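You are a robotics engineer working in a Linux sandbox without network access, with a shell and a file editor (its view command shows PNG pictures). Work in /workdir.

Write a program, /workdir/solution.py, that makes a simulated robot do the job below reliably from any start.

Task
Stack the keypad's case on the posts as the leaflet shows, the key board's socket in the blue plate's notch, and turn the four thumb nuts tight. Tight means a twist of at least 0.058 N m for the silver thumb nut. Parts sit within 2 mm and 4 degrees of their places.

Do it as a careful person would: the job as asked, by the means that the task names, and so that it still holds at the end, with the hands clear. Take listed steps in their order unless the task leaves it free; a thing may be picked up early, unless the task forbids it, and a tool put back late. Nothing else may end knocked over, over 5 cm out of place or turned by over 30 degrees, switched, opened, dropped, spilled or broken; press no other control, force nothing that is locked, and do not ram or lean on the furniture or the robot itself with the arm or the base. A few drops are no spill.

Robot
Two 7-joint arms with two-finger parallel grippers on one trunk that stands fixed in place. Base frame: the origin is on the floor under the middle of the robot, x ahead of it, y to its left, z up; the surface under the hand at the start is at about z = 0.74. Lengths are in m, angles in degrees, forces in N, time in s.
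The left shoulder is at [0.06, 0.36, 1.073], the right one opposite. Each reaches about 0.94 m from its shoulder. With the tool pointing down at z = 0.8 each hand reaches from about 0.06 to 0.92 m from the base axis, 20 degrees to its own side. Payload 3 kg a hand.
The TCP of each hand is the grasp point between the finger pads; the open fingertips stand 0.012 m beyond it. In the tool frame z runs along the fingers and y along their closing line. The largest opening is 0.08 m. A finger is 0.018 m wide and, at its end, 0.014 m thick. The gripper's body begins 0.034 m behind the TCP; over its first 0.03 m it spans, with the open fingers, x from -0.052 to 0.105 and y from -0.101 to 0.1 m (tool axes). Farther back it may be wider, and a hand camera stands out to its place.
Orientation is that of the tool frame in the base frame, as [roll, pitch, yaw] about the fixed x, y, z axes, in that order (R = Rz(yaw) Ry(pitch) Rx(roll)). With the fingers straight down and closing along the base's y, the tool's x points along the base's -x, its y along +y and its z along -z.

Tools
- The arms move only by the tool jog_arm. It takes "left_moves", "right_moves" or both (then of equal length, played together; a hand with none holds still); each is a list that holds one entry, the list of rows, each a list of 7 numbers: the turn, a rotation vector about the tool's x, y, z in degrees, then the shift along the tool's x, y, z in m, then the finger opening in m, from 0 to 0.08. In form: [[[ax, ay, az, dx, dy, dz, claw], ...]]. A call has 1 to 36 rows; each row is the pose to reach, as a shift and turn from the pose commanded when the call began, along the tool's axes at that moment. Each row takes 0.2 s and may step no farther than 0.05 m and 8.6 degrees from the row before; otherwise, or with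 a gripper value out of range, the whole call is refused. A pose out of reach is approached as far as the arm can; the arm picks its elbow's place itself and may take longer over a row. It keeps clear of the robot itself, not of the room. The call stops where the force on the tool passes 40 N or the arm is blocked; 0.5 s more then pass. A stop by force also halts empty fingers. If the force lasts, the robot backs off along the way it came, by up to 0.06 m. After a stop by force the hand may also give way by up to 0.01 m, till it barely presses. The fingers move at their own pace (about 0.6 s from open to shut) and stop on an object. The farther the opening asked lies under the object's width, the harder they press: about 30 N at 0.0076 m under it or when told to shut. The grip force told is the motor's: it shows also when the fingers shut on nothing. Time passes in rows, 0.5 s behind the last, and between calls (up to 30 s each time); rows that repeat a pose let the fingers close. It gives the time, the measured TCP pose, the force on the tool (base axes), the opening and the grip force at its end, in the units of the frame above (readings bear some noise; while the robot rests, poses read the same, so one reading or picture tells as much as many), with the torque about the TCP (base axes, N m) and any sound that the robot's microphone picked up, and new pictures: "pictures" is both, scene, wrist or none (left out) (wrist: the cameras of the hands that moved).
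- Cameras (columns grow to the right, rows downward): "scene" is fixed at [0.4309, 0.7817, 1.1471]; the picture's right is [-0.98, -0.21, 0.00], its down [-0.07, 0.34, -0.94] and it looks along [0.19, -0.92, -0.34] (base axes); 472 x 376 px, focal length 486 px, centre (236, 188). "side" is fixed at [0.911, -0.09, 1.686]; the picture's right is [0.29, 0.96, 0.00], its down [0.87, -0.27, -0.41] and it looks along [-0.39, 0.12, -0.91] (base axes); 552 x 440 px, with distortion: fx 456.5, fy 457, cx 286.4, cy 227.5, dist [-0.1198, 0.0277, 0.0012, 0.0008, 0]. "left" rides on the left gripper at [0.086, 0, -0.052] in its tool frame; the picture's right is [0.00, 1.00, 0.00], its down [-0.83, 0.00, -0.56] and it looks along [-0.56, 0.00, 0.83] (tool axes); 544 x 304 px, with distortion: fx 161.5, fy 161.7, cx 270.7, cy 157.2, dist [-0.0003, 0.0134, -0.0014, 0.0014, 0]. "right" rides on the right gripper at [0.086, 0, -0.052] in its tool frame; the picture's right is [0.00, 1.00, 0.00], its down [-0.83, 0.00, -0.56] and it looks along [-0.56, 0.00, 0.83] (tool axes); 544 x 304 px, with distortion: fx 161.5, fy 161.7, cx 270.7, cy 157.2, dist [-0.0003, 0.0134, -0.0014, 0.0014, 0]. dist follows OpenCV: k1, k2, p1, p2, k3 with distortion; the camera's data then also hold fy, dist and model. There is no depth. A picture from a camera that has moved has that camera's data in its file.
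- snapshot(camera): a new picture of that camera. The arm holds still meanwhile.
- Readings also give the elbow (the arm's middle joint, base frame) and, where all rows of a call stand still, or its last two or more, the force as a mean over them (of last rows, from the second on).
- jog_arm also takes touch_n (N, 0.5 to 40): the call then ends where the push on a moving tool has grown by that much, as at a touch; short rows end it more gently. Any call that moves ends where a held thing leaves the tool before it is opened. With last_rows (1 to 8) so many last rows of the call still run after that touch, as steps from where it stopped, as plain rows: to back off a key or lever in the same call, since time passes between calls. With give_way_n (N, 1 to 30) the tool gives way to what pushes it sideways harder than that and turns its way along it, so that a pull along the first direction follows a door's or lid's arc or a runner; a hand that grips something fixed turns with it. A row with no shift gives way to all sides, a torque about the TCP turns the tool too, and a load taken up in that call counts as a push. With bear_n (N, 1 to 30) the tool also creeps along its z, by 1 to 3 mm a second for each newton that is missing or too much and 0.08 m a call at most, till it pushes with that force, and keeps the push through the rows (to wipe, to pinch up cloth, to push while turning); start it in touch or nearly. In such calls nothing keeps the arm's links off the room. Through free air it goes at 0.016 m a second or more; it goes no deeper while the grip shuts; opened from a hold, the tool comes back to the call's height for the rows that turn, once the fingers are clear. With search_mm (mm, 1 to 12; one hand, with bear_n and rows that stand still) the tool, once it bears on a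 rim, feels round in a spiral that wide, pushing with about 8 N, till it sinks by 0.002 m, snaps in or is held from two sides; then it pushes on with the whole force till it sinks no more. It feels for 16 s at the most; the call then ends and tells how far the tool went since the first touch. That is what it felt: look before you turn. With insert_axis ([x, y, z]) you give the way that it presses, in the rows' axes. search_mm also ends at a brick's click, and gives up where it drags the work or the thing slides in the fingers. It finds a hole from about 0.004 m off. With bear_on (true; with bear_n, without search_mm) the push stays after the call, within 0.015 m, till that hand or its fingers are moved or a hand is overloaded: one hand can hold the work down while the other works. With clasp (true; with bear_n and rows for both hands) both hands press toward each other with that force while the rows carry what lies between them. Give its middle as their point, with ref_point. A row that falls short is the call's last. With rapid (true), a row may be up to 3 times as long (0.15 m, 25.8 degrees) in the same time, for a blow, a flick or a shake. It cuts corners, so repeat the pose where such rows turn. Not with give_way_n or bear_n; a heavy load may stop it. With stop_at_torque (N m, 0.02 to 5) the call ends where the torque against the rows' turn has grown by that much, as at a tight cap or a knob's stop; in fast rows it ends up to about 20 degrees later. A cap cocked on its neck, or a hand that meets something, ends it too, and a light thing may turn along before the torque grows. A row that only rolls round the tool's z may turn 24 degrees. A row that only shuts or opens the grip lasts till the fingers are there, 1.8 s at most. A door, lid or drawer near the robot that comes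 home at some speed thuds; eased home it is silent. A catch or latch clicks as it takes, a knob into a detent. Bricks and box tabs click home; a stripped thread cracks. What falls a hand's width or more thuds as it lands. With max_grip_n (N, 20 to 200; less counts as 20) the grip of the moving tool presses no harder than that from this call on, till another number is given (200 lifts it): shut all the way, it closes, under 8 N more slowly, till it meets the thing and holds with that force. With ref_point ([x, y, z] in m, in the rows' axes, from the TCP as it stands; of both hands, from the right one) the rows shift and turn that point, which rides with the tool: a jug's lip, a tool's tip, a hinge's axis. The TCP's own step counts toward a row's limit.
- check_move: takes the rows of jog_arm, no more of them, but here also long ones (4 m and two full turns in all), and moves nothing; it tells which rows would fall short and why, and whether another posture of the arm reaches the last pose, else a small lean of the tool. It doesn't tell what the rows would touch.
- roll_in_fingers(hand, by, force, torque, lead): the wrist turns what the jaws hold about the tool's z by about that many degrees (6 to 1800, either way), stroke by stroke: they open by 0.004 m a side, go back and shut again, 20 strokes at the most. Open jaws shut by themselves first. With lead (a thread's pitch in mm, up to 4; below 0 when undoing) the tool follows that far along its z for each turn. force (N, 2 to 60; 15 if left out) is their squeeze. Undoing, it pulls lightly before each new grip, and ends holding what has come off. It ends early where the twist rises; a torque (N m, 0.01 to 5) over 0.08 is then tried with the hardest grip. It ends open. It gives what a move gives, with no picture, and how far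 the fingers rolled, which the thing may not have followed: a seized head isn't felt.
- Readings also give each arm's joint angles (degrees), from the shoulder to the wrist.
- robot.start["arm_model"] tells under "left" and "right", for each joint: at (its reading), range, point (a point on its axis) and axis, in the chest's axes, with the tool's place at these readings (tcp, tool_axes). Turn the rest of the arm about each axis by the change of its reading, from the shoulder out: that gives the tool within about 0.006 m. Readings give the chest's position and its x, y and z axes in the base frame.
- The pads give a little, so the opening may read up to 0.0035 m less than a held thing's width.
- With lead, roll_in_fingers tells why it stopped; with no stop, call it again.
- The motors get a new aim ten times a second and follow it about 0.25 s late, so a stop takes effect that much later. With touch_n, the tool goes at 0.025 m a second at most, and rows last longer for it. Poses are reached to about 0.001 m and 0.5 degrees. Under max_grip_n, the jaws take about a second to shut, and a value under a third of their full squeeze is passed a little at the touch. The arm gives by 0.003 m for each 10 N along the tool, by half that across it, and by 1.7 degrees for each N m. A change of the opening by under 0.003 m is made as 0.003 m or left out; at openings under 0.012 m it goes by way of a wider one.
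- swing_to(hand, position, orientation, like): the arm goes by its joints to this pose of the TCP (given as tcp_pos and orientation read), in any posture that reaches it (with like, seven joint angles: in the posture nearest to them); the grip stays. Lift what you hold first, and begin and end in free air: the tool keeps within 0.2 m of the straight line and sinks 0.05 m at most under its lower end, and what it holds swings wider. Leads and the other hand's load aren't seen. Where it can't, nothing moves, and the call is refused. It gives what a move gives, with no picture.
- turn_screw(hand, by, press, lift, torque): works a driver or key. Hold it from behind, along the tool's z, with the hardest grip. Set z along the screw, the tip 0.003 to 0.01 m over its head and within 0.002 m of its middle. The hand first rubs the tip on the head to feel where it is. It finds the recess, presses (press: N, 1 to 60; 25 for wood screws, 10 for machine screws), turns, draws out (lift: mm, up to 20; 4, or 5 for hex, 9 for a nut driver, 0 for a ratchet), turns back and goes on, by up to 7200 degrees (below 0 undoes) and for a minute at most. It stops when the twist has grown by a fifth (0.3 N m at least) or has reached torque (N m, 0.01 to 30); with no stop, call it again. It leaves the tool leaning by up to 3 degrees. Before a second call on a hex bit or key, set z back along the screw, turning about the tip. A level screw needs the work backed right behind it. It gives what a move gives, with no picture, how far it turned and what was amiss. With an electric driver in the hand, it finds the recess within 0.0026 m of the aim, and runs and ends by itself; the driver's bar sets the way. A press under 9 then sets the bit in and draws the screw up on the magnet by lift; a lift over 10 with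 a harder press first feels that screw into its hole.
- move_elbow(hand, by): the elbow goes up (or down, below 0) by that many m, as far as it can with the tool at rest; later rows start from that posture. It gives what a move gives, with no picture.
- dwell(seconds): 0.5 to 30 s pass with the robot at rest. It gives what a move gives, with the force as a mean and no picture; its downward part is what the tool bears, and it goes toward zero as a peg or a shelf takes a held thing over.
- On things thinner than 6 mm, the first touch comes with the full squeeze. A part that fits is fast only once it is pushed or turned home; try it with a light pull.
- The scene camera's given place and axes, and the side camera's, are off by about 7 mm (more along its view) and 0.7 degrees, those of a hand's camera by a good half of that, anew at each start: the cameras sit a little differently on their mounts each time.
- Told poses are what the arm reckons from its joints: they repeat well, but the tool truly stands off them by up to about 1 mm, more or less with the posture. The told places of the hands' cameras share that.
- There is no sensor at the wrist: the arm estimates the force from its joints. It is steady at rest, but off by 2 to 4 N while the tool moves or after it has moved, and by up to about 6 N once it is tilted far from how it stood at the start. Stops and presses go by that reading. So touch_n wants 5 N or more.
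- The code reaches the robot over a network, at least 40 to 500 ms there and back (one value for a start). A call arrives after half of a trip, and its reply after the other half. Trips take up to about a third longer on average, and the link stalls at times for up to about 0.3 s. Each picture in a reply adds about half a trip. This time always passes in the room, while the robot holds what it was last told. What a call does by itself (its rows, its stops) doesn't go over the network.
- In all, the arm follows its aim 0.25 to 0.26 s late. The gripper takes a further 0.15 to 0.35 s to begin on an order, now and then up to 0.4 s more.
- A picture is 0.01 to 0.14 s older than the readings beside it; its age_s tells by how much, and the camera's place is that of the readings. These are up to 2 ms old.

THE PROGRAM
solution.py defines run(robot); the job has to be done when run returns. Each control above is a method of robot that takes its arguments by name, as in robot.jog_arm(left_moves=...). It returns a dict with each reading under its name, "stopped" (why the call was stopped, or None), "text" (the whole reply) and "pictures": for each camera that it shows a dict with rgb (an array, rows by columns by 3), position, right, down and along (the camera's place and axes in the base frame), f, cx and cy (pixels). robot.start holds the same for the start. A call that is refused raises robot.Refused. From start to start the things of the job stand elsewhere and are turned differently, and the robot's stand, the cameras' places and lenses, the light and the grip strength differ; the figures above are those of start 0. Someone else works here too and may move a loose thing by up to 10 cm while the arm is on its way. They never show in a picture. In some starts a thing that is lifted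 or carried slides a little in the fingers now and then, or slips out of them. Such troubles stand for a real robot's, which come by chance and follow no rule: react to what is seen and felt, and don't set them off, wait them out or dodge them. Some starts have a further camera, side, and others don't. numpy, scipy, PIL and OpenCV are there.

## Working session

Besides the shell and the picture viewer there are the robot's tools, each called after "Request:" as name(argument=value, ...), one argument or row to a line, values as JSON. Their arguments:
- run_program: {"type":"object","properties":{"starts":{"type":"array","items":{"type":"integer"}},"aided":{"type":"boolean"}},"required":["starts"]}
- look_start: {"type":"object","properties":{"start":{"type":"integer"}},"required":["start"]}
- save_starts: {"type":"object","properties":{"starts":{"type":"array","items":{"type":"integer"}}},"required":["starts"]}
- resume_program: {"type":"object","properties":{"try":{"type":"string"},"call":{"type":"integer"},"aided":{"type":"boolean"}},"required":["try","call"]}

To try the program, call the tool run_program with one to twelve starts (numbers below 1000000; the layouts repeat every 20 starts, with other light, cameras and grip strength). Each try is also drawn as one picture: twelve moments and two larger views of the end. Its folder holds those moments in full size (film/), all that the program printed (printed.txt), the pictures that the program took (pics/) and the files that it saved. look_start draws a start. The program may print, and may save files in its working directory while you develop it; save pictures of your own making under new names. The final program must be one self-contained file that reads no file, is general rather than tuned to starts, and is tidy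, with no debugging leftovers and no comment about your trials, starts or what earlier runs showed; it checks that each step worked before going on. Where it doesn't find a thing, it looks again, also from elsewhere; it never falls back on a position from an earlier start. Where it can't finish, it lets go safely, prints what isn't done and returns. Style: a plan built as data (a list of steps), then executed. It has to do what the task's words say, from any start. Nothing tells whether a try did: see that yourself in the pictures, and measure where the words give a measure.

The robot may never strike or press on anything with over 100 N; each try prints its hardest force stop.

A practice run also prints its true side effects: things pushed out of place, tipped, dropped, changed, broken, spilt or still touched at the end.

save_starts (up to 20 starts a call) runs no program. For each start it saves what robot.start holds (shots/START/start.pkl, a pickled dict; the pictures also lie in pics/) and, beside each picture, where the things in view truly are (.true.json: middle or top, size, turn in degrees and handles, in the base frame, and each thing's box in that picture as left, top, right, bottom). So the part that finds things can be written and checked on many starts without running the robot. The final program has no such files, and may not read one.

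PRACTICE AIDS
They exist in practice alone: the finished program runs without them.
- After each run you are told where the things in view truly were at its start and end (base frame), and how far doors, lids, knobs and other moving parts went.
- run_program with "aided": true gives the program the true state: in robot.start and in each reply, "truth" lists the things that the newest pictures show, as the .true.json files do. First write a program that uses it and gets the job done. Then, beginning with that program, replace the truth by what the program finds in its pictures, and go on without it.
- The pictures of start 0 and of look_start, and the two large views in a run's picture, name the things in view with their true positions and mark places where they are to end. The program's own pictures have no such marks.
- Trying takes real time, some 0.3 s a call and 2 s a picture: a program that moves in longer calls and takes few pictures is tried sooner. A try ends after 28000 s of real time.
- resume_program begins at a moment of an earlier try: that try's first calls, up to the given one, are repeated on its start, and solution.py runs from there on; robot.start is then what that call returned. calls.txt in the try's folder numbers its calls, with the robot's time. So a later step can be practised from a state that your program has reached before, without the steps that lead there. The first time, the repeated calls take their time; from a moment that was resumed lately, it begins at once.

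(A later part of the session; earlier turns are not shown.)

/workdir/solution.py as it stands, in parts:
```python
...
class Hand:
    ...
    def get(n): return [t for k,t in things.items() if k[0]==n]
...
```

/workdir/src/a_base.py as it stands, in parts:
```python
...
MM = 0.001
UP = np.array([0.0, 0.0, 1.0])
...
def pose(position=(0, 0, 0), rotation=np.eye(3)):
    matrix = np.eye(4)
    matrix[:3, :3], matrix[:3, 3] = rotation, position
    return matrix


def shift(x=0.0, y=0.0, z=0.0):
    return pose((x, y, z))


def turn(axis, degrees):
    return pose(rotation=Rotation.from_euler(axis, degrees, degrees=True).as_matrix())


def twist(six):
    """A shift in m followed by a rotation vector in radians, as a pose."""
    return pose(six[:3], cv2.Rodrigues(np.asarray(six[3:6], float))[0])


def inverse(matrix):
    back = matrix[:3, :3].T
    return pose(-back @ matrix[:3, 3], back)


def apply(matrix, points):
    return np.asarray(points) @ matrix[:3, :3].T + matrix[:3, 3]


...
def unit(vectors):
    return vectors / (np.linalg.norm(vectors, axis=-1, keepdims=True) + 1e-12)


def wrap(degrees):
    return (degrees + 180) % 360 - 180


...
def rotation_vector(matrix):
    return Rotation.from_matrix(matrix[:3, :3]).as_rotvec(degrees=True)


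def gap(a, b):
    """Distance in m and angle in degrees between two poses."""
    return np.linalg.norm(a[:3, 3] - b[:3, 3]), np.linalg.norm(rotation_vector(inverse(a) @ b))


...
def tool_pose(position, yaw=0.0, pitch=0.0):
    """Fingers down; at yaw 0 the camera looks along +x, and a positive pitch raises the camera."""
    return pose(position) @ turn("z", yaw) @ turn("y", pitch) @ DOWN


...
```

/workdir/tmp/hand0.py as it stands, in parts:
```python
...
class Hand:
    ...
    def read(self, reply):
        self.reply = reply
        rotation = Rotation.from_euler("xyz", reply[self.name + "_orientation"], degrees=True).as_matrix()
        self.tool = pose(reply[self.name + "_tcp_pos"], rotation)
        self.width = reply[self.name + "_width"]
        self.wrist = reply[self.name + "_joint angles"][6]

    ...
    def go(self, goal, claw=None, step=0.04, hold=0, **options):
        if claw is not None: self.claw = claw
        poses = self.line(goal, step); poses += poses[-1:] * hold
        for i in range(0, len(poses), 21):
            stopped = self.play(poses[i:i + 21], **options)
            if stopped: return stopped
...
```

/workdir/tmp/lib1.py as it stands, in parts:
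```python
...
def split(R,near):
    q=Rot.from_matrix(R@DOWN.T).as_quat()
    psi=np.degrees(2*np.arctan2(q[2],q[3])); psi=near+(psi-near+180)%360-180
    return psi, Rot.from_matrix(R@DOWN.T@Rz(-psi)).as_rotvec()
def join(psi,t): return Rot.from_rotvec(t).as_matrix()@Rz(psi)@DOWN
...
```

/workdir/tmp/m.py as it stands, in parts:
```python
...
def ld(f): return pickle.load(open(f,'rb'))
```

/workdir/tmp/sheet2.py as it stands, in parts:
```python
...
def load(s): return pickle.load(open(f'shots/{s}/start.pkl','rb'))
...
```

View /workdir/tmp/a.png

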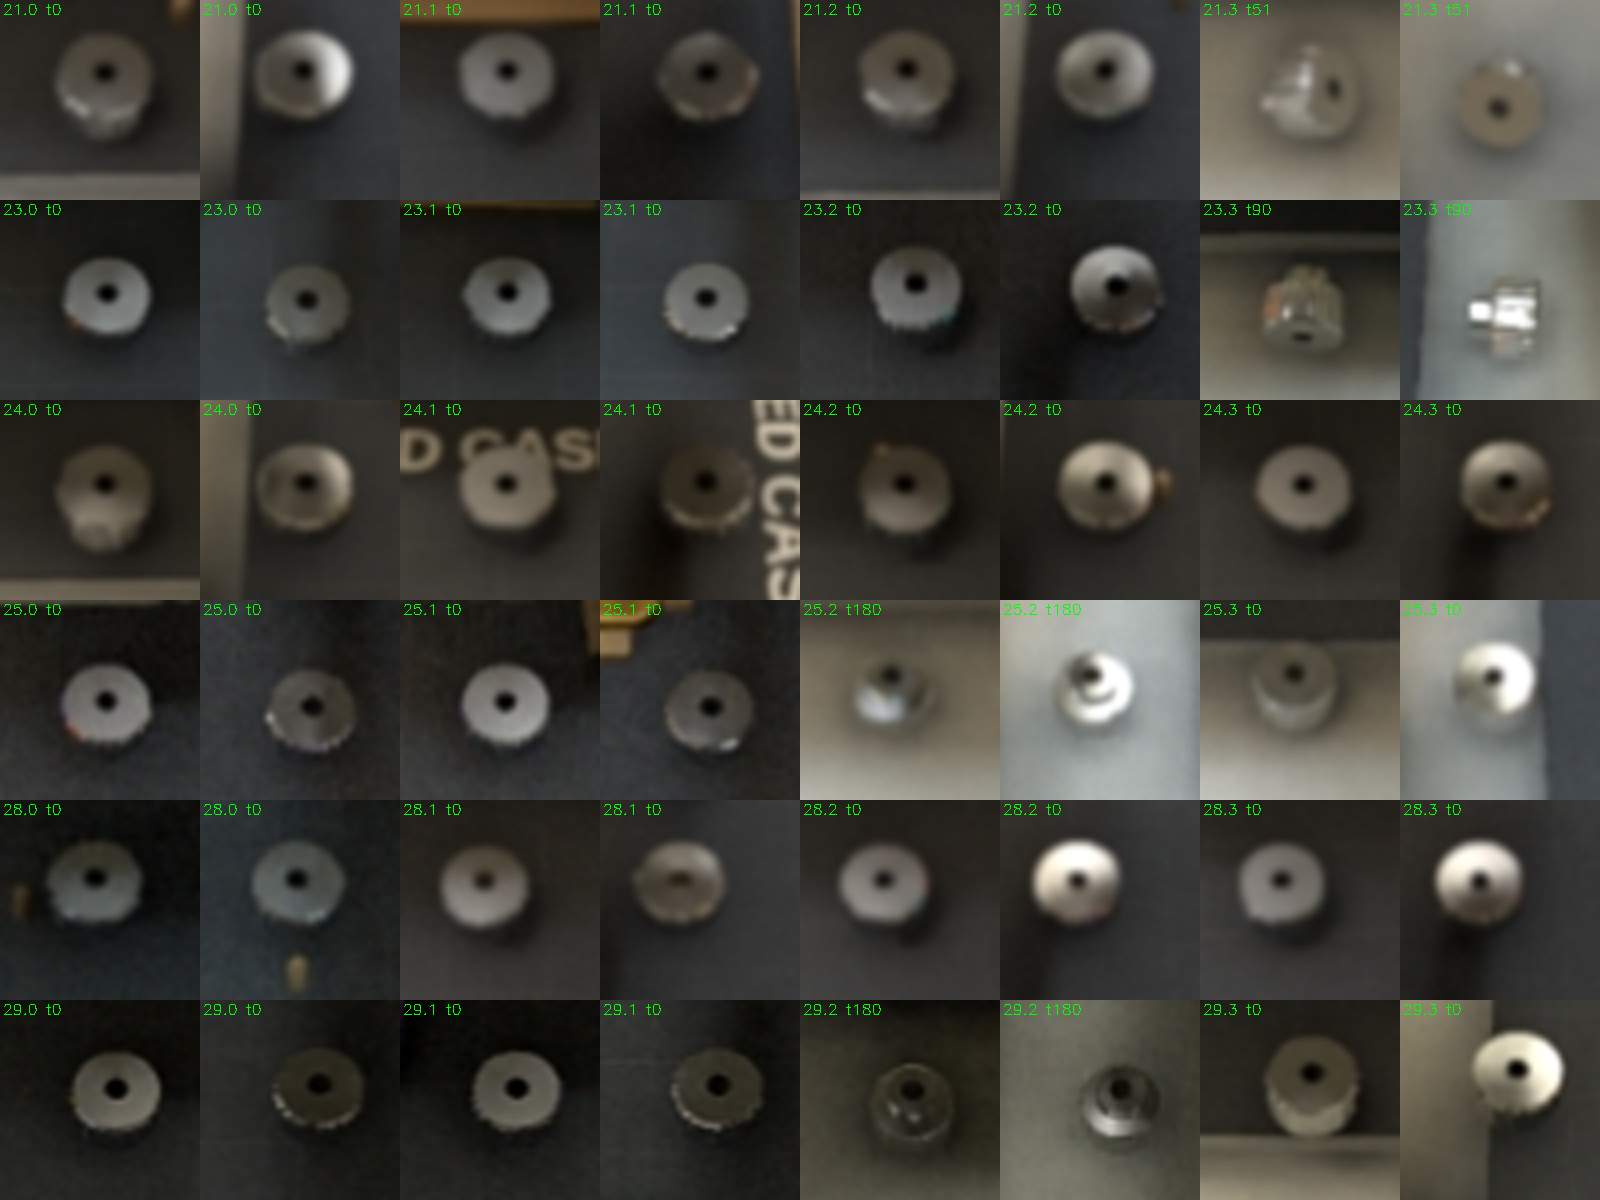

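View /workdir/tmp/b.png

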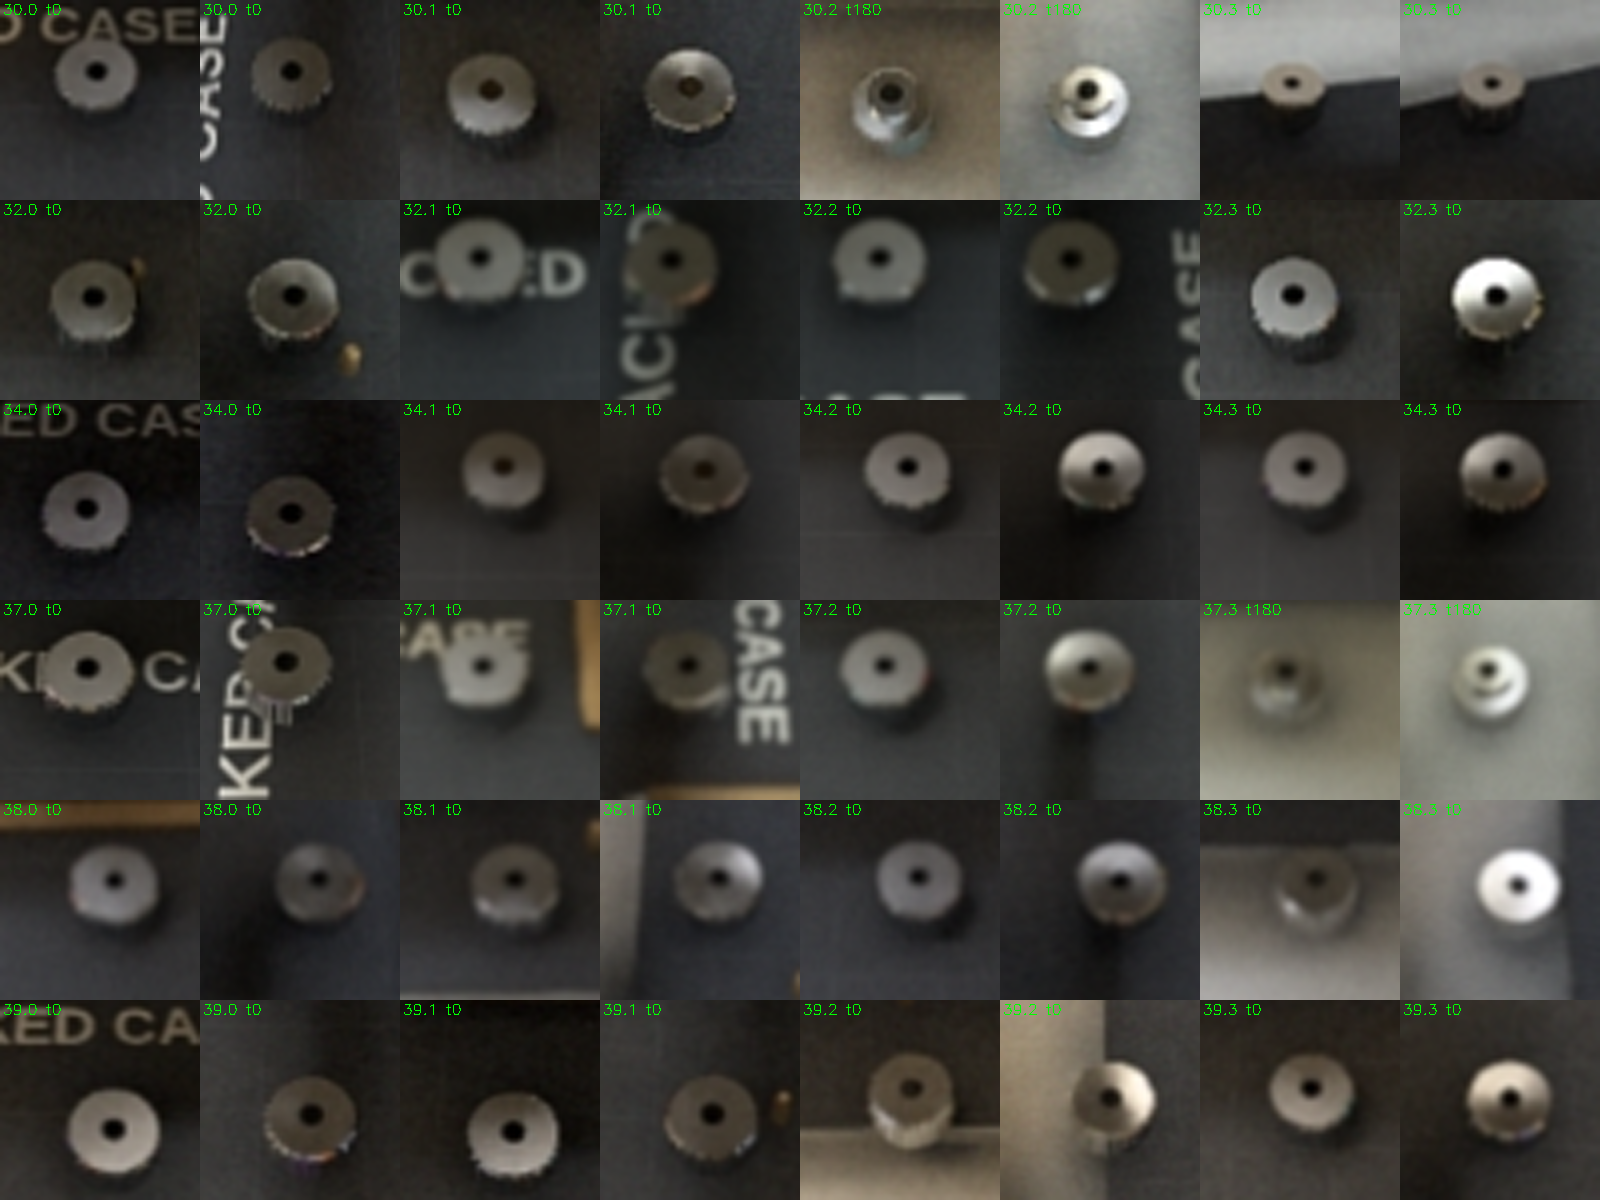

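```bash
cd /workdir; cat > src/b_vision.py <<'E'


# ---------------------------------------------------------------- boxes

def box(x, y, z):
    """A box from its three ranges in mm, as (middle, half sizes) in m."""
    low, high = np.array([x, y, z], float).T * MM
    return (low + high) / 2, abs(high - low) / 2


def finger_boxes(opening):
    half = opening / 2 / MM
    return [box(x, (side * half, side * (half + thick)), z) for side in (1, -1)
            for x, thick, z in (((-9, 9), 14, (-6, 12)), ((-10, 10), 21, (-14, -6)), ((-11, 11), 27, (-46, -14)))]


HAND_BOXES = [box((-24, 24), (-101, 101), (-100, -40)), box((-52, 0), (-25, 25), (-100, -45)),
              box((72, 100), (-14, 14), (-70, -36)), box((0, 105), (-14, 14), (-100, -58))]


def box_distance(points, boxes):
    """The distance of each point from the nearest box; below zero inside one."""
    beyond = np.array([abs(points - middle) - half for middle, half in boxes])
    return (np.linalg.norm(np.maximum(beyond, 0), axis=2) + np.minimum(beyond.max(axis=2), 0)).min(axis=0)


def box_points(middle, half, spacing=4 * MM):
    """Points spread over a box's faces."""
    grid = np.stack(np.meshgrid(*[np.linspace(-1, 1, int(2 * h / spacing) + 2) for h in half]), -1).reshape(-1, 3)
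    return middle + half * grid[abs(grid).max(axis=1) == 1]


def box_hides(eye, points, middle, half):
    """Which points lie behind the box, seen from the eye."""
    sight = points - eye + 1e-12
    crossings = np.array([(middle + side * half - eye) / sight for side in (1, -1)])
    enters, leaves = crossings.min(axis=0).max(axis=1), crossings.max(axis=0).min(axis=1)
    return (enters < leaves) & (enters < 1) & (leaves > 0)


# ---------------------------------------------------------------- pictures

class View:
    """One picture of a hand's camera, with the hand as it stood."""

    def __init__(self, picture, hand):
        self.hand, self.tool, self.opening = hand, hand.tool, hand.width
        axes = np.column_stack([picture[axis] for axis in ("right", "down", "along")])
        self.told = pose(picture["position"], Rotation.from_matrix(axes).as_matrix())
        self.focal = np.array([picture["f"], picture.get("fy", picture["f"])])
        self.centre = np.array([picture["cx"], picture["cy"]])
        self.lens = np.array(picture.get("dist", np.zeros(5)), float)
        self.rgb = np.ascontiguousarray(picture["rgb"])
        self.size = np.array(self.rgb.shape[1::-1])

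    @property
    def camera(self):
        return self.told @ self.hand.mount

    def pixels(self, local):
        """Where points, given in the camera's frame, lie in the picture."""
        x, y = (np.clip(local[..., i] / np.maximum(local[..., 2], 1e-4), -3, 3) for i in (0, 1))
        k1, k2, p1, p2, k3 = self.lens
        r2 = x * x + y * y
        gain = 1 + r2 * (k1 + r2 * (k2 + r2 * k3))
        bent = [x * gain + 2 * p1 * x * y + p2 * (r2 + 2 * x * x), y * gain + p1 * (r2 + 2 * y * y) + 2 * p2 * x * y]
        return np.stack(bent, -1) * self.focal + self.centre

    def project(self, points):
        return self.pixels(apply(inverse(self.camera), points))

    def shows(self, points, solids=(), margin=1.5 * MM):
        """Which points lie in the picture and are hidden neither by the hand nor by the given (pose, box) pairs."""
        pixels = self.project(points)
        shown = np.all((pixels > 4) & (pixels < self.size - 5), axis=1)
        for frame, (middle, half) in [(self.tool, b) for b in finger_boxes(self.opening) + HAND_BOXES[:1]] + list(solids):
            back = inverse(frame)
            shown &= ~box_hides(apply(back, self.camera[:3, 3]), apply(back, points), middle, half + margin)
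        return shown

    def colours(self):
        return self.rgb.astype(np.float32)


def sample(image, pixels):
    """The image's values at pixel places of any array shape."""
    flat = pixels.reshape(-1, pixels.shape[-2], 2).astype(np.float32)
    values = cv2.remap(image, flat, None, cv2.INTER_LINEAR, borderMode=cv2.BORDER_REPLICATE)
    return values.reshape(pixels.shape[:-1] + image.shape[2:])


def tint(view, hue, tolerance):
    """How strongly each pixel has a hue, in grey levels."""
    hsv = cv2.cvtColor(view.colours(), cv2.COLOR_RGB2HSV)
    return hsv[..., 1] * hsv[..., 2] * np.exp(-0.5 * (wrap(hsv[..., 0] - hue) / tolerance) ** 4)


def whiteness(view):
    return view.colours().min(axis=2)


# ---------------------------------------------------------------- fitting outlines to pictures

def polygon(corners, height, spacing=2.5, trim=1.5):
    """Edge samples (place, direction, outward normal) of a polygon given anticlockwise in mm; clockwise makes a hole."""
    samples = []
    for a, b in zip(corners, np.roll(corners, -1, axis=0)):
        length, (dx, dy) = np.linalg.norm(b - a), unit(b - a)
        for t in np.linspace(trim, length - trim, max(2, int((length - 2 * trim) / spacing) + 1)):
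            samples.append([np.r_[a + t * np.array([dx, dy]), height] * MM, (dx, dy, 0), (dy, -dx, 0)])
    return np.array(samples)


def rectangle(width, length):
    return np.array([[1, 1], [-1, 1], [-1, -1], [1, -1]]) * [width / 2, length / 2]


def circle(x, y, height, radius, count, side=1):
    """Edge samples of a disc, or with side -1 of a hole."""
    turns = np.arange(count) * 2 * np.pi / count
    out = np.column_stack([np.cos(turns), np.sin(turns), 0 * turns])
    return np.stack([(out * radius + [x, y, height]) * MM, np.cross(UP, out), side * out], axis=1)


class Sighting:
    """A shape in a view: finds the shape's edges in the picture near where a pose puts them."""

    def __init__(self, shape, view, solids=()):
        self.shape, self.view, self.solids = shape, view, list(solids)
        self.image = shape.paint(view)

    def mark(self, local, reach):
        view, place = self.view, self.view.camera @ local
        edges = self.shape.outline(inverse(local)[:3, 3])
        edges = edges[view.shows(apply(place, edges[:, 0]), self.solids + [(place, b) for b in self.shape.blocks])]
        self.points, self.found = edges[:, 0], np.zeros(len(edges), bool)
        self.marks = self.normals = np.zeros((len(edges), 2))
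        if not len(edges):
            return
        pixels, ahead, outside = (view.pixels(apply(local, self.points + step))
                                  for step in (0, edges[:, 1] * 0.1 * MM, edges[:, 2] * 0.1 * MM))
        along = unit(ahead - pixels)
        normals = along[:, ::-1] * [1, -1]
        self.normals = normals * np.sign(np.sum(normals * (outside - pixels), axis=1, keepdims=True))
        offsets = np.arange(-reach - 1.5, reach + 1.6, 0.5)
        lines = pixels[:, None] + self.normals[:, None] * offsets[:, None]
        profile = np.mean([sample(self.image, lines + along[:, None] * side) for side in (-1, 0, 1)], axis=0)
        fall = profile[:, :-4] - profile[:, 4:]
        if fall.ndim == 3:
            fall = np.linalg.norm(fall, axis=2)
        offsets, rows = offsets[3:-3], np.arange(len(edges))
        peaks = np.where((fall[:, 1:-1] >= fall[:, :-2]) & (fall[:, 1:-1] > fall[:, 2:]), fall[:, 1:-1], 0)
        best = np.argmax(peaks * np.exp(-0.7 * (offsets / reach) ** 2), axis=1)
        before, at, after = (fall[rows, best + i] for i in range(3))
        found = offsets[best] + np.clip(0.25 * (before - after) / np.minimum(before - 2 * at + after, -1e-6), -0.25, 0.25)
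        self.marks = pixels + self.normals * found[:, None]
        self.found = peaks[rows, best] > max(self.shape.faintest, 0.2 * np.percentile(peaks[rows, best], 75))

    def misses(self, local):
        """How far, in pixels, each found edge lies outside the outline."""
        return np.sum((self.marks - self.view.pixels(apply(local, self.points))) * self.normals, axis=1)[self.found]


def align(sightings, arrange, spread, reaches):
    """Robust least squares on the edges. arrange(numbers) gives each sighting's shape in its camera's frame; the
    numbers start at zero and are expected within spread. Bright faces look a little too large, by one more number."""
    spread = np.r_[spread, 0.3]
    numbers = np.zeros(len(spread))

    def misses(trial):
        return np.concatenate([s.misses(local) - trial[-1] for s, local in zip(sightings, arrange(trial * spread))])

    def residuals(trial):
        return np.concatenate([s.misses(local) for s, local in zip(sightings, arrange(trial * spread))]) - trial[-1] * spread[-1]

    for reach in reaches:
        for sighting, local in zip(sightings, arrange(numbers * spread)):
            sighting.mark(local, reach)
        errors = residuals(numbers)
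        slopes = np.column_stack([(residuals(numbers + step) - errors) / 0.01 for step in np.eye(len(numbers)) * 0.01])
        change, scale = np.zeros(len(numbers)), max(0.5, reach / 4)
        for _ in range(4):
            weights = 1 / (1 + ((errors + slopes @ change) / scale) ** 2) / (2 * scale) ** 2
            normal = slopes.T @ (slopes * weights[:, None]) + np.eye(len(numbers))
            change = -np.linalg.solve(normal, slopes.T @ (weights * errors) + numbers)
        numbers = numbers + change
    errors = residuals(numbers)
    shown = sum(len(s.points) for s in sightings)
    return numbers * spread, np.sum(abs(errors) < 1) / max(shown, 1), shown, errors
E
cat > tmp/load.py <<'E'
import sys,glob,pickle; sys.path.insert(0,'/workdir/tmp')
import numpy as np
np.set_printoptions(suppress=True,precision=2,linewidth=200)
def source(upto='z'):
    return ''.join(open(f).read() for f in sorted(glob.glob('/workdir/src/*.py')) if f.split('/')[-1][0]<=upto)
exec(compile(source(),'/workdir/tmp/all_.py','exec'))
open('/workdir/tmp/all_.py','w').write(source())
from m import ld,mont
class FakeHand:
    def __init__(s,name): s.name=name; s.mount=np.eye(4); s.side=1 if name=='left' else -1
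def loadview(f,hands):
    d=ld(f); h=hands[d['hand']]; h.tool=d['tool']; h.width=d['w']; v=View(d['pic'],h); v.truth=d.get('truth'); v.file=f
    return v
E
cat > tmp/cal1.py <<'E'
from load import *
POSTS=[(20,49),(-20,49),(-20,-49),(20,-49)]
class Plate:
    faintest=8; blocks=[]
    def __init__(s,hue,win):
        s.hue=hue
        s.edges=np.concatenate([polygon(rectangle(54,112),3,trim=6),polygon(rectangle(*win)[::-1],3)])
    def paint(s,v): return tint(v,s.hue,25)
    def outline(s,eye):
        e=s.edges.copy(); facing=np.sum((eye-e[:,0])*e[:,2],axis=1)>0
        e[facing,0,2]-=DROP*MM
        return e
SH={'purple':Plate(276,(29,75)),'orange':Plate(30,(21,59)),'green':Plate(122,(21,59)),'teal':Plate(176,(21,59)),'red':Plate(5,(21,59))}
MOUNT=pose((0.0863,0,-0.0517),np.column_stack([[0,1,0],[-0.8268,0,-0.5625],[-0.5625,0,0.8268]]))
for DROP in (0,0.7):
 for mode in ('pic','tool'):
  out=[]
  for d in sorted(glob.glob('../runs/010*'))[:6]:
    T=ld(d+'/truth.pkl'); hands={n:FakeHand(n) for n in('left','right')}
    for n,names in (('left',['purple','orange','green']),('right',['teal','red'])):
        h=hands[n]; views=[loadview(d+f'/cal_{n}{i}.pkl',hands) for i in range(5)]
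        if mode=='tool':
            for v in views: v.told=v.tool@MOUNT
        P=[pose(np.array([t['centre'] for t in T if t['name'].startswith(k+' case')][0])*[1,1,0]+[0,0,0.757]) for k in names]
        S=[(Sighting(SH[k],v),i) for i,k in enumerate(names) for v in views]
        def arrange(x):
            m=inverse(twist(x[:6])); Q=[p@twist([*x[6+3*i:8+3*i],0,0,0,x[8+3*i]]) for i,p in enumerate(P)]
            return [m@inverse(s.view.told)@Q[i] for s,i in S]
        x,sup,shown,err=align([s for s,i in S],arrange,[4*MM]*3+[0.01]*3+[5*MM,5*MM,0.05]*len(P),(12,8,4,3,2,2))
        print(DROP,mode,d[-2:],n,x[:3]/MM,np.degrees(x[3:6]),(x[6:-1].reshape(-1,3)*[1000,1000,57.3]).ravel(),'bloom %.2f sup %.2f n %d rms %.3f'%(x[-1],sup,shown,np.sqrt(np.mean(np.minimum(err**2,1))))) if DROP==0.7 and mode=='pic' else 0
        out.append(np.sqrt(np.mean(np.minimum(err**2,1))))
  print(DROP,mode,np.array(out),np.mean(out))
E
cd tmp; time python3 cal1.py
```

```text
0 pic [0.36 0.42 0.3  0.26 0.31 0.35 0.31 0.28 0.38 0.31 0.3  0.33] 0.32489408434445816
0 tool [0.29 0.28 0.31 0.28 0.48 0.41 0.34 0.33 0.33 0.29 0.3  0.33] 0.32956948327633834
0.7 pic 21 left [-0.67  2.39  1.13] [ 0.22  0.3  -0.43] [0.52 0.9  0.66 0.77 0.02 0.58 0.55 1.72 0.44] bloom 0.07 sup 0.95 n 2485 rms 0.353
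0.7 pic 21 right [ 0.81 -0.77  5.69] [ 0.39 -0.05  0.51] [ 0.26  0.28 -0.33  0.3  -0.13 -0.35] bloom 0.40 sup 0.93 n 1766 rms 0.415
0.7 pic 23 left [ 1.38  2.84 -3.91] [-0.16  0.18 -0.31] [0.42 1.02 0.54 0.62 0.33 0.51 0.42 1.62 0.6 ] bloom 0.14 sup 0.95 n 2488 rms 0.296
0.7 pic 23 right [2.72 0.35 5.12] [-0.07 -0.15  0.1 ] [ 0.11  0.01 -0.05 -0.02 -0.11 -0.11] bloom 0.21 sup 0.95 n 1770 rms 0.253
0.7 pic 24 left [ -0.34   0.74 -10.44] [-0.36  0.13 -0.  ] [ 0.48  0.14  0.4   0.76 -0.29  0.35  0.46  0.73  0.25] bloom 0.07 sup 0.95 n 2504 rms 0.304
0.7 pic 24 right [ 2.16 -0.39  5.55] [-0.36 -0.5   0.45] [-0.07  0.7  -0.29 -0.28  0.19 -0.29] bloom 0.30 sup 0.91 n 1769 rms 0.341
0.7 pic 25 left [ 1.97  3.56 -0.64] [-0.12  0.   -0.19] [-0.32  1.18  0.51  0.09  0.57  0.45 -0.35  1.91  0.48] bloom 0.11 sup 0.95 n 2488 rms 0.308
0.7 pic 25 right [-2.18 -1.55 -2.14] [-0.18  0.33  0.1 ] [ 0.49 -0.02  0.26  0.27  0.44  0.24] bloom 0.28 sup 0.94 n 1774 rms 0.269
0.7 pic 28 left [-1.31 -0.87  4.5 ] [-0.    0.32 -0.52] [0.05 1.06 0.69 0.15 0.22 0.59 0.55 1.85 0.54] bloom 0.19 sup 0.95 n 2472 rms 0.374
0.7 pic 28 right [-3.16 -0.01 -3.45] [-0.02 -0.07 -0.28] [-0.42  0.04  0.19 -0.45  0.44  0.15] bloom 0.39 sup 0.94 n 1780 rms 0.305
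0.7 pic 29 left [1.26 0.5  2.33] [-0.03  0.64 -0.28] [-1.07  0.5   0.63 -0.59 -0.4   0.59 -1.05  1.42  0.6 ] bloom -0.05 sup 0.95 n 2491 rms 0.296
0.7 pic 29 right [ 2.99 -1.49  2.62] [0.02 0.05 0.1 ] [ 0.27  0.76 -0.17  0.18  0.45 -0.16] bloom 0.19 sup 0.92 n 1766 rms 0.319
0.7 pic [0.35 0.42 0.3  0.25 0.3  0.34 0.31 0.27 0.37 0.31 0.3  0.32] 0.31938865072487677
0.7 tool [0.29 0.27 0.31 0.27 0.47 0.4  0.34 0.32 0.33 0.29 0.3  0.33] 0.3258312214542807
real	0m14.474s
user	0m14.288s
sys	0m0.562s
```

```bash
cd /workdir/tmp; cat > cal2.py <<'E'
exec(open('cal1.py').read().split('for DROP in')[0])
DROP=0.7
def blend(a,b,t):
    e=inverse(a)@b; return a@twist(t*np.r_[e[:3,3],np.radians(rotation_vector(e))])
for mode in ('pic','tool','avg','cmd','avg3'):
  out=[]
  for d in sorted(glob.glob('../runs/010*'))[:8]:
    T=ld(d+'/truth.pkl'); hands={n:FakeHand(n) for n in('left','right')}
    b=np.array([t['centre'] for t in T if 'kit board' in t['name']][0])*[1,1,0]
    for n,names in (('left',['purple','orange','green']),('right',['teal','red'])):
        h=hands[n]; views=[loadview(d+f'/cal_{n}{i}.pkl',hands) for i in range(5)]
        s=h.side
        for v,(dd,yaw,pitch) in zip(views,[((0,0,0.0),60,0),((0,0,0),-15,0),((0,0,0),-90,0),((0,0,0),-170,0),((-0.02,-0.05,0.05),-90,20)]):
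            cmd=tool_pose(b+[-0.06,0.231*s,0.83]+np.array(dd)*[1,s,1],yaw*s,pitch)@MOUNT
            if mode=='tool': v.told=v.tool@MOUNT
            if mode=='avg': v.told=blend(v.told,v.tool@MOUNT,.5)
            if mode=='avg3': v.told=blend(blend(v.told,v.tool@MOUNT,.5),cmd,.33)
            if mode=='cmd': v.told=cmd
        P=[pose(np.array([t['centre'] for t in T if t['name'].startswith(k+' case')][0])*[1,1,0]+[0,0,0.757]) for k in names]
        S=[(Sighting(SH[k],v),i) for i,k in enumerate(names) for v in views]
        def arrange(x):
            m=inverse(twist(x[:6])); Q=[p@twist([*x[6+3*i:8+3*i],0,0,0,x[8+3*i]]) for i,p in enumerate(P)]
            return [m@inverse(s.view.told)@Q[i] for s,i in S]
        x,sup,shown,err=align([s for s,i in S],arrange,[4*MM]*3+[0.01]*3+[5*MM,5*MM,0.05]*len(P),(12,8,4,3,2,2))
        out.append(np.sqrt(np.mean(np.minimum(err**2,1))))
  print(DROP,mode,np.array(out),np.mean(out))
E
python3 cal2.py
```

```text
0.7 pic [0.35 0.42 0.3  0.25 0.3  0.34 0.31 0.27 0.37 0.31 0.3  0.32 0.27 0.26 0.4  0.25] 0.31405527487621254
0.7 tool [0.29 0.27 0.31 0.27 0.47 0.4  0.34 0.32 0.33 0.29 0.3  0.33 0.28 0.27 0.39 0.25] 0.31772663729398154
0.7 avg [0.3  0.31 0.29 0.25 0.37 0.36 0.31 0.27 0.34 0.29 0.29 0.32 0.27 0.24 0.39 0.24] 0.301470951436521
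0.7 cmd [0.42 0.44 0.36 0.46 0.35 0.45 0.4  0.4  0.44 0.35 0.31 0.44 0.42 0.46 0.54 0.35] 0.4119886223139461
0.7 avg3 [0.34 0.36 0.29 0.28 0.35 0.38 0.33 0.3  0.34 0.3  0.29 0.33 0.28 0.27 0.43 0.24] 0.31919129994735995
```

```bash
cd /workdir; cp solution.py tmp/collect0.py; cat src/a_base.py tmp/hand0.py > solution.py; cat >> solution.py <<'E'
def run(robot):
    np.set_printoptions(suppress=True,precision=2,linewidth=200)
    h=Hand(robot,'left')
    MOUNT=pose((0.0863,0,-0.0517),np.column_stack([[0,1,0],[-0.8268,0,-0.5625],[-0.5625,0,0.8268]]))
    def dev(T,g):
        e=inverse(g)@T; return np.r_[e[:3,3]*1000,rotation_vector(e)]
    def cam(o):
        p=o['pictures']['left']; return pose(p['position'],Rotation.from_matrix(np.column_stack([p['right'],p['down'],p['along']])).as_matrix())@inverse(MOUNT)
    for g in [tool_pose([0.55,0.2,0.9],-90),tool_pose([0.55,0.2,0.85],-90),tool_pose([0.55,0.201,0.85],-90),tool_pose([0.55,0.2,0.9],-90),tool_pose([0.65,0.1,0.9],0)]:
        h.go(g,pictures='wrist'); print('jog ',dev(h.tool,g),dev(cam(h.reply),g))
        for i in range(2):
            o=robot.snapshot(camera='left'); h.read(robot.dwell(seconds=0.5)); print('dwel',dev(h.tool,g),dev(cam(o),g))
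E
```

```text
(no output)
```

Request:
run_program(
  starts=[39],
  aided=true,
)

```text
start 39: the program ran to its end; ended at 24 s after 25 calls; force stops 0; side effects: none; picture: runs/011_start39/film.png
truly, at the start (base frame, m): purple case plate middle [0.618, 0.231, 0.758], turned -90.0 degrees; blue case plate middle [0.702, -0.231, 0.758], turned -90.0 degrees; white key board middle [0.702, 0.089, 0.768], turned -90.0 degrees; teal case plate middle [0.534, -0.231, 0.758], turned -90.0 degrees; green case plate middle [0.702, 0.231, 0.758], turned -90.0 degrees; yellow case plate middle [0.702, -0.089, 0.758], turned -90.0 degrees; orange case plate middle [0.534, 0.231, 0.758], turned -90.0 degrees; red case plate middle [0.618, -0.231, 0.758], turned -90.0 degrees; grey foam pad middle [0.534, 0.104, 0.758], turned -90.0 degrees; silver thumb nut middle [0.588, 0.108, 0.756], turned -105.0 degrees; silver thumb nut middle [0.547, 0.026, 0.756], turned -56.0 degrees; silver thumb nut middle [0.504, -0.029, 0.756], turned 86.0 degrees; silver thumb nut middle [0.564, -0.096, 0.756], turned -132.0 degrees; brass bottom plate middle [0.618, 0.0, 0.767], turned -90.0 degrees; black kit board middle [0.618, 0.0, 0.749], turned -90.0 degrees; green plug middle [0.584, 0.585, 0.745], turned -90.0 degrees
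truly, at the end (base frame, m): purple case plate middle [0.618, 0.231, 0.758], turned -90.0 degrees; blue case plate middle [0.702, -0.231, 0.758], turned -90.0 degrees; white key board middle [0.702, 0.089, 0.768], turned -90.0 degrees; teal case plate middle [0.534, -0.231, 0.758], turned -90.0 degrees; green case plate middle [0.702, 0.231, 0.758], turned -90.0 degrees; yellow case plate middle [0.702, -0.089, 0.758], turned -90.0 degrees; orange case plate middle [0.534, 0.231, 0.758], turned -90.0 degrees; red case plate middle [0.618, -0.231, 0.758], turned -90.0 degrees; grey foam pad middle [0.534, 0.104, 0.758], turned -90.0 degrees; silver thumb nut middle [0.588, 0.108, 0.756], turned -105.0 degrees; silver thumb nut middle [0.547, 0.026, 0.756], turned -56.0 degrees; silver thumb nut middle [0.504, -0.029, 0.756], turned 86.0 degrees; silver thumb nut middle [0.564, -0.096, 0.756], turned -132.0 degrees; brass bottom plate middle [0.618, 0.0, 0.767], turned -90.0 degrees; black kit board middle [0.618, 0.0, 0.749], turned -90.0 degrees; leaflet middle [0.878, -0.063, 0.873], turned -92.0 degrees
jog  [-0.2  0.3  0.  -0.1 -0.   0.1] [-0.34 -0.26  0.14 -0.24 -0.04  0.11]
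dwel [ 0.1 -0.3  0.1 -0.1 -0.   0.1] [-0.31 -0.39  0.28 -0.16 -0.01  0.15]
dwel [ 0.1 -0.3  0.1 -0.1 -0.   0.1] [-0.32 -0.99  0.37 -0.16 -0.02  0.09]
jog  [-0.4 -0.3 -0.1 -0.1 -0.   0.1] [-0.31 -0.78  0.18 -0.2  -0.02  0.11]
dwel [-0.3 -0.3  0.3 -0.1 -0.   0.1] [-0.21 -0.91  0.68 -0.16 -0.02  0.1 ]
dwel [-0.3 -0.3  0.4 -0.1 -0.   0.1] [-0.12 -0.79  0.57 -0.17 -0.02  0.09]
jog  [ 0.4  0.   0.1 -0.1 -0.   0.1] [ 0.17 -0.36  0.55 -0.17 -0.03  0.08]
dwel [ 0.3  0.   0.1 -0.1 -0.   0.1] [ 0.17 -0.37  0.55 -0.18 -0.03  0.08]
dwel [ 0.3  0.   0.1 -0.1 -0.   0.1] [ 0.07 -0.38  0.55 -0.18 -0.03  0.09]
jog  [ 0.5 -0.1  0.3 -0.1 -0.   0.1] [ 0.17 -0.47  0.25 -0.22 -0.03  0.11]
dwel [ 0.4 -0.2  0.6 -0.1 -0.   0.1] [ 0.18 -0.46  0.46 -0.2  -0.03  0.1 ]
dwel [ 0.4 -0.2  0.6 -0.1 -0.   0.1] [ 0.09 -0.59  0.58 -0.19 -0.01  0.11]
jog  [-0.1  0.3  0.1 -0.2  0.4  0. ] [ 0.84 -0.1   0.6  -0.15  0.27 -0.04]
dwel [ 0.1  0.2  0.  -0.2  0.3  0.2] [ 0.9  -0.17  0.63 -0.13  0.22  0.12]
dwel [ 0.1  0.2  0.  -0.2  0.3  0.2] [ 0.89 -0.1   0.62 -0.12  0.21  0.21]
```

```bash
cd /workdir; python3 - <<'E'
s=open('src/b_vision.py').read()
s=s.replace('''        self.hand, self.tool, self.opening = hand, hand.tool, hand.width
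        axes = np.column_stack([picture[axis] for axis in ("right", "down", "along")])
        self.told = pose(picture["position"], Rotation.from_matrix(axes).as_matrix())
''','''        self.hand, self.opening = hand, hand.width
        axes = np.column_stack([picture[axis] for axis in ("right", "down", "along")])
        told = pose(picture["position"], Rotation.from_matrix(axes).as_matrix())
        self.tool = between(hand.tool, told @ inverse(CAMERA_MOUNT), 0.5)
''').replace("return self.told @ self.hand.mount","return self.tool @ self.hand.mount").replace('''class View:
''','''CAMERA_MOUNT = shift(0.086, 0, -0.052) @ turn("y", -34.2) @ turn("z", 90)


class View:
''')
s=s.replace('''    def misses(trial):
        return np.concatenate([s.misses(local) - trial[-1] for s, local in zip(sightings, arrange(trial * spread))])

''','')
open('src/b_vision.py','w').write(s)
s=open('src/a_base.py').read()
s=s.replace('''def gap(a, b):''','''def between(a, b, share):
    step = inverse(a) @ b
    return a @ twist(share * np.r_[step[:3, 3], np.radians(rotation_vector(step))])


def gap(a, b):''')
open('src/a_base.py','w').write(s)
s=open('tmp/load.py').read()
s=s.replace("s.mount=np.eye(4)","s.mount=CAMERA_MOUNT")
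open('tmp/load.py','w').write(s)
E
cd tmp; cat > cal3.py <<'E'
exec(open('cal1.py').read().split('for DROP in')[0])
print(CAMERA_MOUNT)
DROP=0.7; M={}
for d in sorted(glob.glob('../runs/010*')):
    T=ld(d+'/truth.pkl'); hands={n:FakeHand(n) for n in('left','right')}
    for n,names in (('left',['purple','orange','green']),('right',['teal','red'])):
        h=hands[n]; views=[loadview(d+f'/cal_{n}{i}.pkl',hands) for i in range(5)]
        P=[pose(np.array([t['centre'] for t in T if t['name'].startswith(k+' case')][0])*[1,1,0]+[0,0,0.757]) for k in names]
        S=[(Sighting(SH[k],v),i) for i,k in enumerate(names) for v in views]
        def arrange(x):
            m=inverse(CAMERA_MOUNT@twist(x[:6])); Q=[p@twist([*x[6+3*i:8+3*i],0,0,0,x[8+3*i]]) for i,p in enumerate(P)]
            return [m@inverse(s.view.tool)@Q[i] for s,i in S]
        x,sup,shown,err=align([s for s,i in S],arrange,[4*MM]*3+[0.01]*3+[5*MM,5*MM,0.05]*len(P),(12,8,4,3,2,2))
        print(d[-2:],n,x[:3]/MM,np.degrees(x[3:6]),(x[6:-1].reshape(-1,3)*[1000,1000,57.3]).ravel(),'bloom %.2f sup %.2f n %d rms %.3f'%(x[-1],sup,shown,np.sqrt(np.mean(np.minimum(err**2,1)))))
        M[d[-2:],n]=CAMERA_MOUNT@twist(x[:6])
pickle.dump(M,open('mounts.pkl','wb'))
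E
python3 cal3.py
cat >> load.py <<'E'
def calibrated(d):
    M=ld('/workdir/tmp/mounts.pkl'); hands={n:FakeHand(n) for n in('left','right')}
    for n in hands: hands[n].mount=M[d.rstrip('/')[-2:],n]
    return hands
def orthoimg(v,frame,hx=40,hy=65,res=0.2,grid=10):
    xs=hx-np.arange(int(2*hx/res))*res; ys=hy-np.arange(int(2*hy/res))*res
    X,Y=np.meshgrid(xs,ys,indexing='ij'); u=v.project(apply(frame,np.stack([X,Y,0*X],-1)*MM)).astype(np.float32)
    im=cv2.remap(v.rgb[...,::-1],u[...,0],u[...,1],cv2.INTER_CUBIC)
    if grid:
        for x in range(-hx//grid*grid,hx+1,grid):
            for y in range(-hy//grid*grid,hy+1,grid):
                cv2.circle(im,(int((hy-y)/res),int((hx-x)/res)),1 if x or y else 3,(255,0,255),-1)
    return im
def truthpose(T,name,z=None):
    t=[t for t in T if t['name'].startswith(name)][0]; c=np.array(t['centre'],float)
    if z is not None: c[2]=z
    return pose(c)@turn('z',t['yaw']+90)
def grid(ims,cols,out='/workdir/tmp/a.png'):
    ims=list(ims)
    while len(ims)%cols: ims.append(np.zeros_like(ims[0]))
    cv2.imwrite(out,np.vstack([np.hstack(ims[i:i+cols]) for i in range(0,len(ims),cols)]))
E
cat > v3.py <<'E'
from load import *
d='../runs/010_start39'; H=calibrated(d); T=ld(d+'/truth.pkl')
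L=lambda n: loadview(d+'/'+n+'.pkl',H)
grid([orthoimg(L('key1'),truthpose(T,'white',0.7586)),orthoimg(L('key1'),truthpose(T,'white',0.781)),orthoimg(L('mid_left1'),truthpose(T,'white',0.7586)),
orthoimg(L('stack_left'),truthpose(T,'brass',0.756)),orthoimg(L('stack_left'),truthpose(T,'brass',0.785)),orthoimg(L('mid_right1'),truthpose(T,'blue',0.76)),
orthoimg(L('cal_left2'),truthpose(T,'purple',0.76)),orthoimg(L('cal_left2'),truthpose(T,'orange',0.76)),orthoimg(L('foam'),truthpose(T,'grey',0.76))],3)
E
python3 v3.py
```

```text
[[ 0.   -0.83 -0.56  0.09]
 [ 1.    0.    0.    0.  ]
 [ 0.   -0.56  0.83 -0.05]
 [ 0.    0.    0.    1.  ]]
21 left [-0.67  1.82  1.34] [ 0.11  0.29 -0.3 ] [0.03 0.8  0.5  0.3  0.17 0.45 0.03 1.45 0.37] bloom 0.06 sup 0.95 n 2482 rms 0.302
21 right [ 1.01 -1.35  5.71] [ 0.27 -0.07  0.36] [ 0.11  0.19 -0.21  0.17 -0.02 -0.22] bloom 0.40 sup 0.94 n 1766 rms 0.314
23 left [ 1.95  2.34 -3.58] [-0.27  0.    0.03] [0.17 0.15 0.14 0.47 0.08 0.11 0.1  0.29 0.32] bloom 0.12 sup 0.96 n 2492 rms 0.286
23 right [3.02 0.09 5.08] [-0.11 -0.24  0.29] [ 0.14  0.14 -0.25  0.08 -0.23 -0.29] bloom 0.21 sup 0.95 n 1770 rms 0.254
24 left [-0.49 -0.31 -9.62] [-0.58  0.23  0.15] [0.2  0.35 0.29 0.53 0.18 0.24 0.32 0.79 0.28] bloom 0.08 sup 0.94 n 2497 rms 0.374
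24 right [ 1.56 -0.89  5.61] [-0.42 -0.29  0.03] [ 0.13  0.39  0.18 -0.06  0.57  0.13] bloom 0.30 sup 0.92 n 1767 rms 0.356
25 left [ 2.33  3.05 -0.59] [-0.18 -0.09  0.05] [-0.31  0.64  0.19  0.01  0.49  0.15 -0.34  0.92  0.2 ] bloom 0.10 sup 0.96 n 2490 rms 0.305
25 right [-2.1  -1.86 -2.19] [-0.25  0.31  0.16] [0.51 0.12 0.19 0.38 0.48 0.16] bloom 0.29 sup 0.94 n 1773 rms 0.270
28 left [-0.92 -1.35  4.76] [-0.07  0.18 -0.26] [-0.17  0.42  0.42  0.03 -0.06  0.32  0.06  0.9   0.35] bloom 0.17 sup 0.95 n 2472 rms 0.337
28 right [-2.92 -0.3  -3.53] [-0.04 -0.14 -0.31] [-0.42  0.07  0.23 -0.5   0.52  0.2 ] bloom 0.39 sup 0.94 n 1780 rms 0.290
29 left [1.72 0.28 2.4 ] [-0.03  0.46  0.03] [-0.74  0.35  0.24 -0.29 -0.    0.22 -0.76  0.78  0.2 ] bloom -0.06 sup 0.95 n 2484 rms 0.286
29 right [ 2.96 -1.65  2.62] [0.02 0.03 0.11] [ 0.28  0.69 -0.17  0.12  0.38 -0.17] bloom 0.19 sup 0.92 n 1766 rms 0.317
30 left [-1.47 -0.37 -7.89] [ 0.4  -0.03 -0.38] [-0.19 -0.07  0.49  0.15 -0.63  0.4  -0.46  0.54  0.62] bloom -0.01 sup 0.96 n 2491 rms 0.266
30 right [-1.51  1.92  1.8 ] [0.36 0.09 0.13] [-0.22  0.24 -0.01 -0.33  0.18 -0.09] bloom 0.08 sup 0.95 n 1773 rms 0.243
32 left [-4.59 -2.68  5.53] [ 0.53  0.22 -0.54] [ 0.75  0.26  0.81  0.96 -0.73  0.82  1.05  1.4   0.83] bloom 0.24 sup 0.95 n 2453 rms 0.386
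32 right [-0.93  3.09  0.56] [ 0.21 -0.01 -0.3 ] [0.24 0.17 0.52 0.06 0.84 0.48] bloom 0.07 sup 0.94 n 1777 rms 0.236
34 left [-1.36  4.23  0.44] [-0.17  0.05 -0.57] [-0.16  0.38 -0.02  0.11  0.46 -0.03 -0.24  0.28 -0.1 ] bloom -0.06 sup 0.97 n 2489 rms 0.273
34 right [ 1.23 -1.64 -4.89] [ 0.21 -0.4  -0.08] [ 0.15 -0.23  0.26  0.05  0.16  0.15] bloom 0.21 sup 0.94 n 1774 rms 0.272
37 left [-2.63 -2.83  3.37] [ 0.09 -0.16  0.56] [-0.51 -0.91 -0.3  -0.09 -0.4  -0.33 -0.58 -1.26 -0.29] bloom -0.02 sup 0.94 n 2464 rms 0.283
37 right [-2.63 -2.42 -4.29] [-0.23  0.14 -0.07] [ 0.61  0.2  -0.07  0.44  0.25 -0.11] bloom 0.37 sup 0.94 n 1777 rms 0.278
38 left [-6.05 -0.58  2.34] [ 0.17  0.54 -0.36] [0.06 0.51 0.37 0.48 0.05 0.36 0.42 1.11 0.28] bloom 0.00 sup 0.96 n 2468 rms 0.319
38 right [ 3.09  0.25 -3.89] [0.03 0.11 0.5 ] [ 0.49  0.71 -0.38  0.4   0.39 -0.32] bloom 0.34 sup 0.94 n 1770 rms 0.295
39 left [0.85 5.04 5.41] [-0.68 -0.01 -0.18] [-0.92 -1.1   0.11 -0.64 -1.16  0.08 -0.85 -0.95  0.09] bloom 0.01 sup 0.94 n 2497 rms 0.298
39 right [ 1.3   2.08 -5.03] [-0.1  -0.09  0.08] [ 0.68 -0.59  0.33  0.53 -0.19  0.34] bloom 0.21 sup 0.92 n 1778 rms 0.358
```

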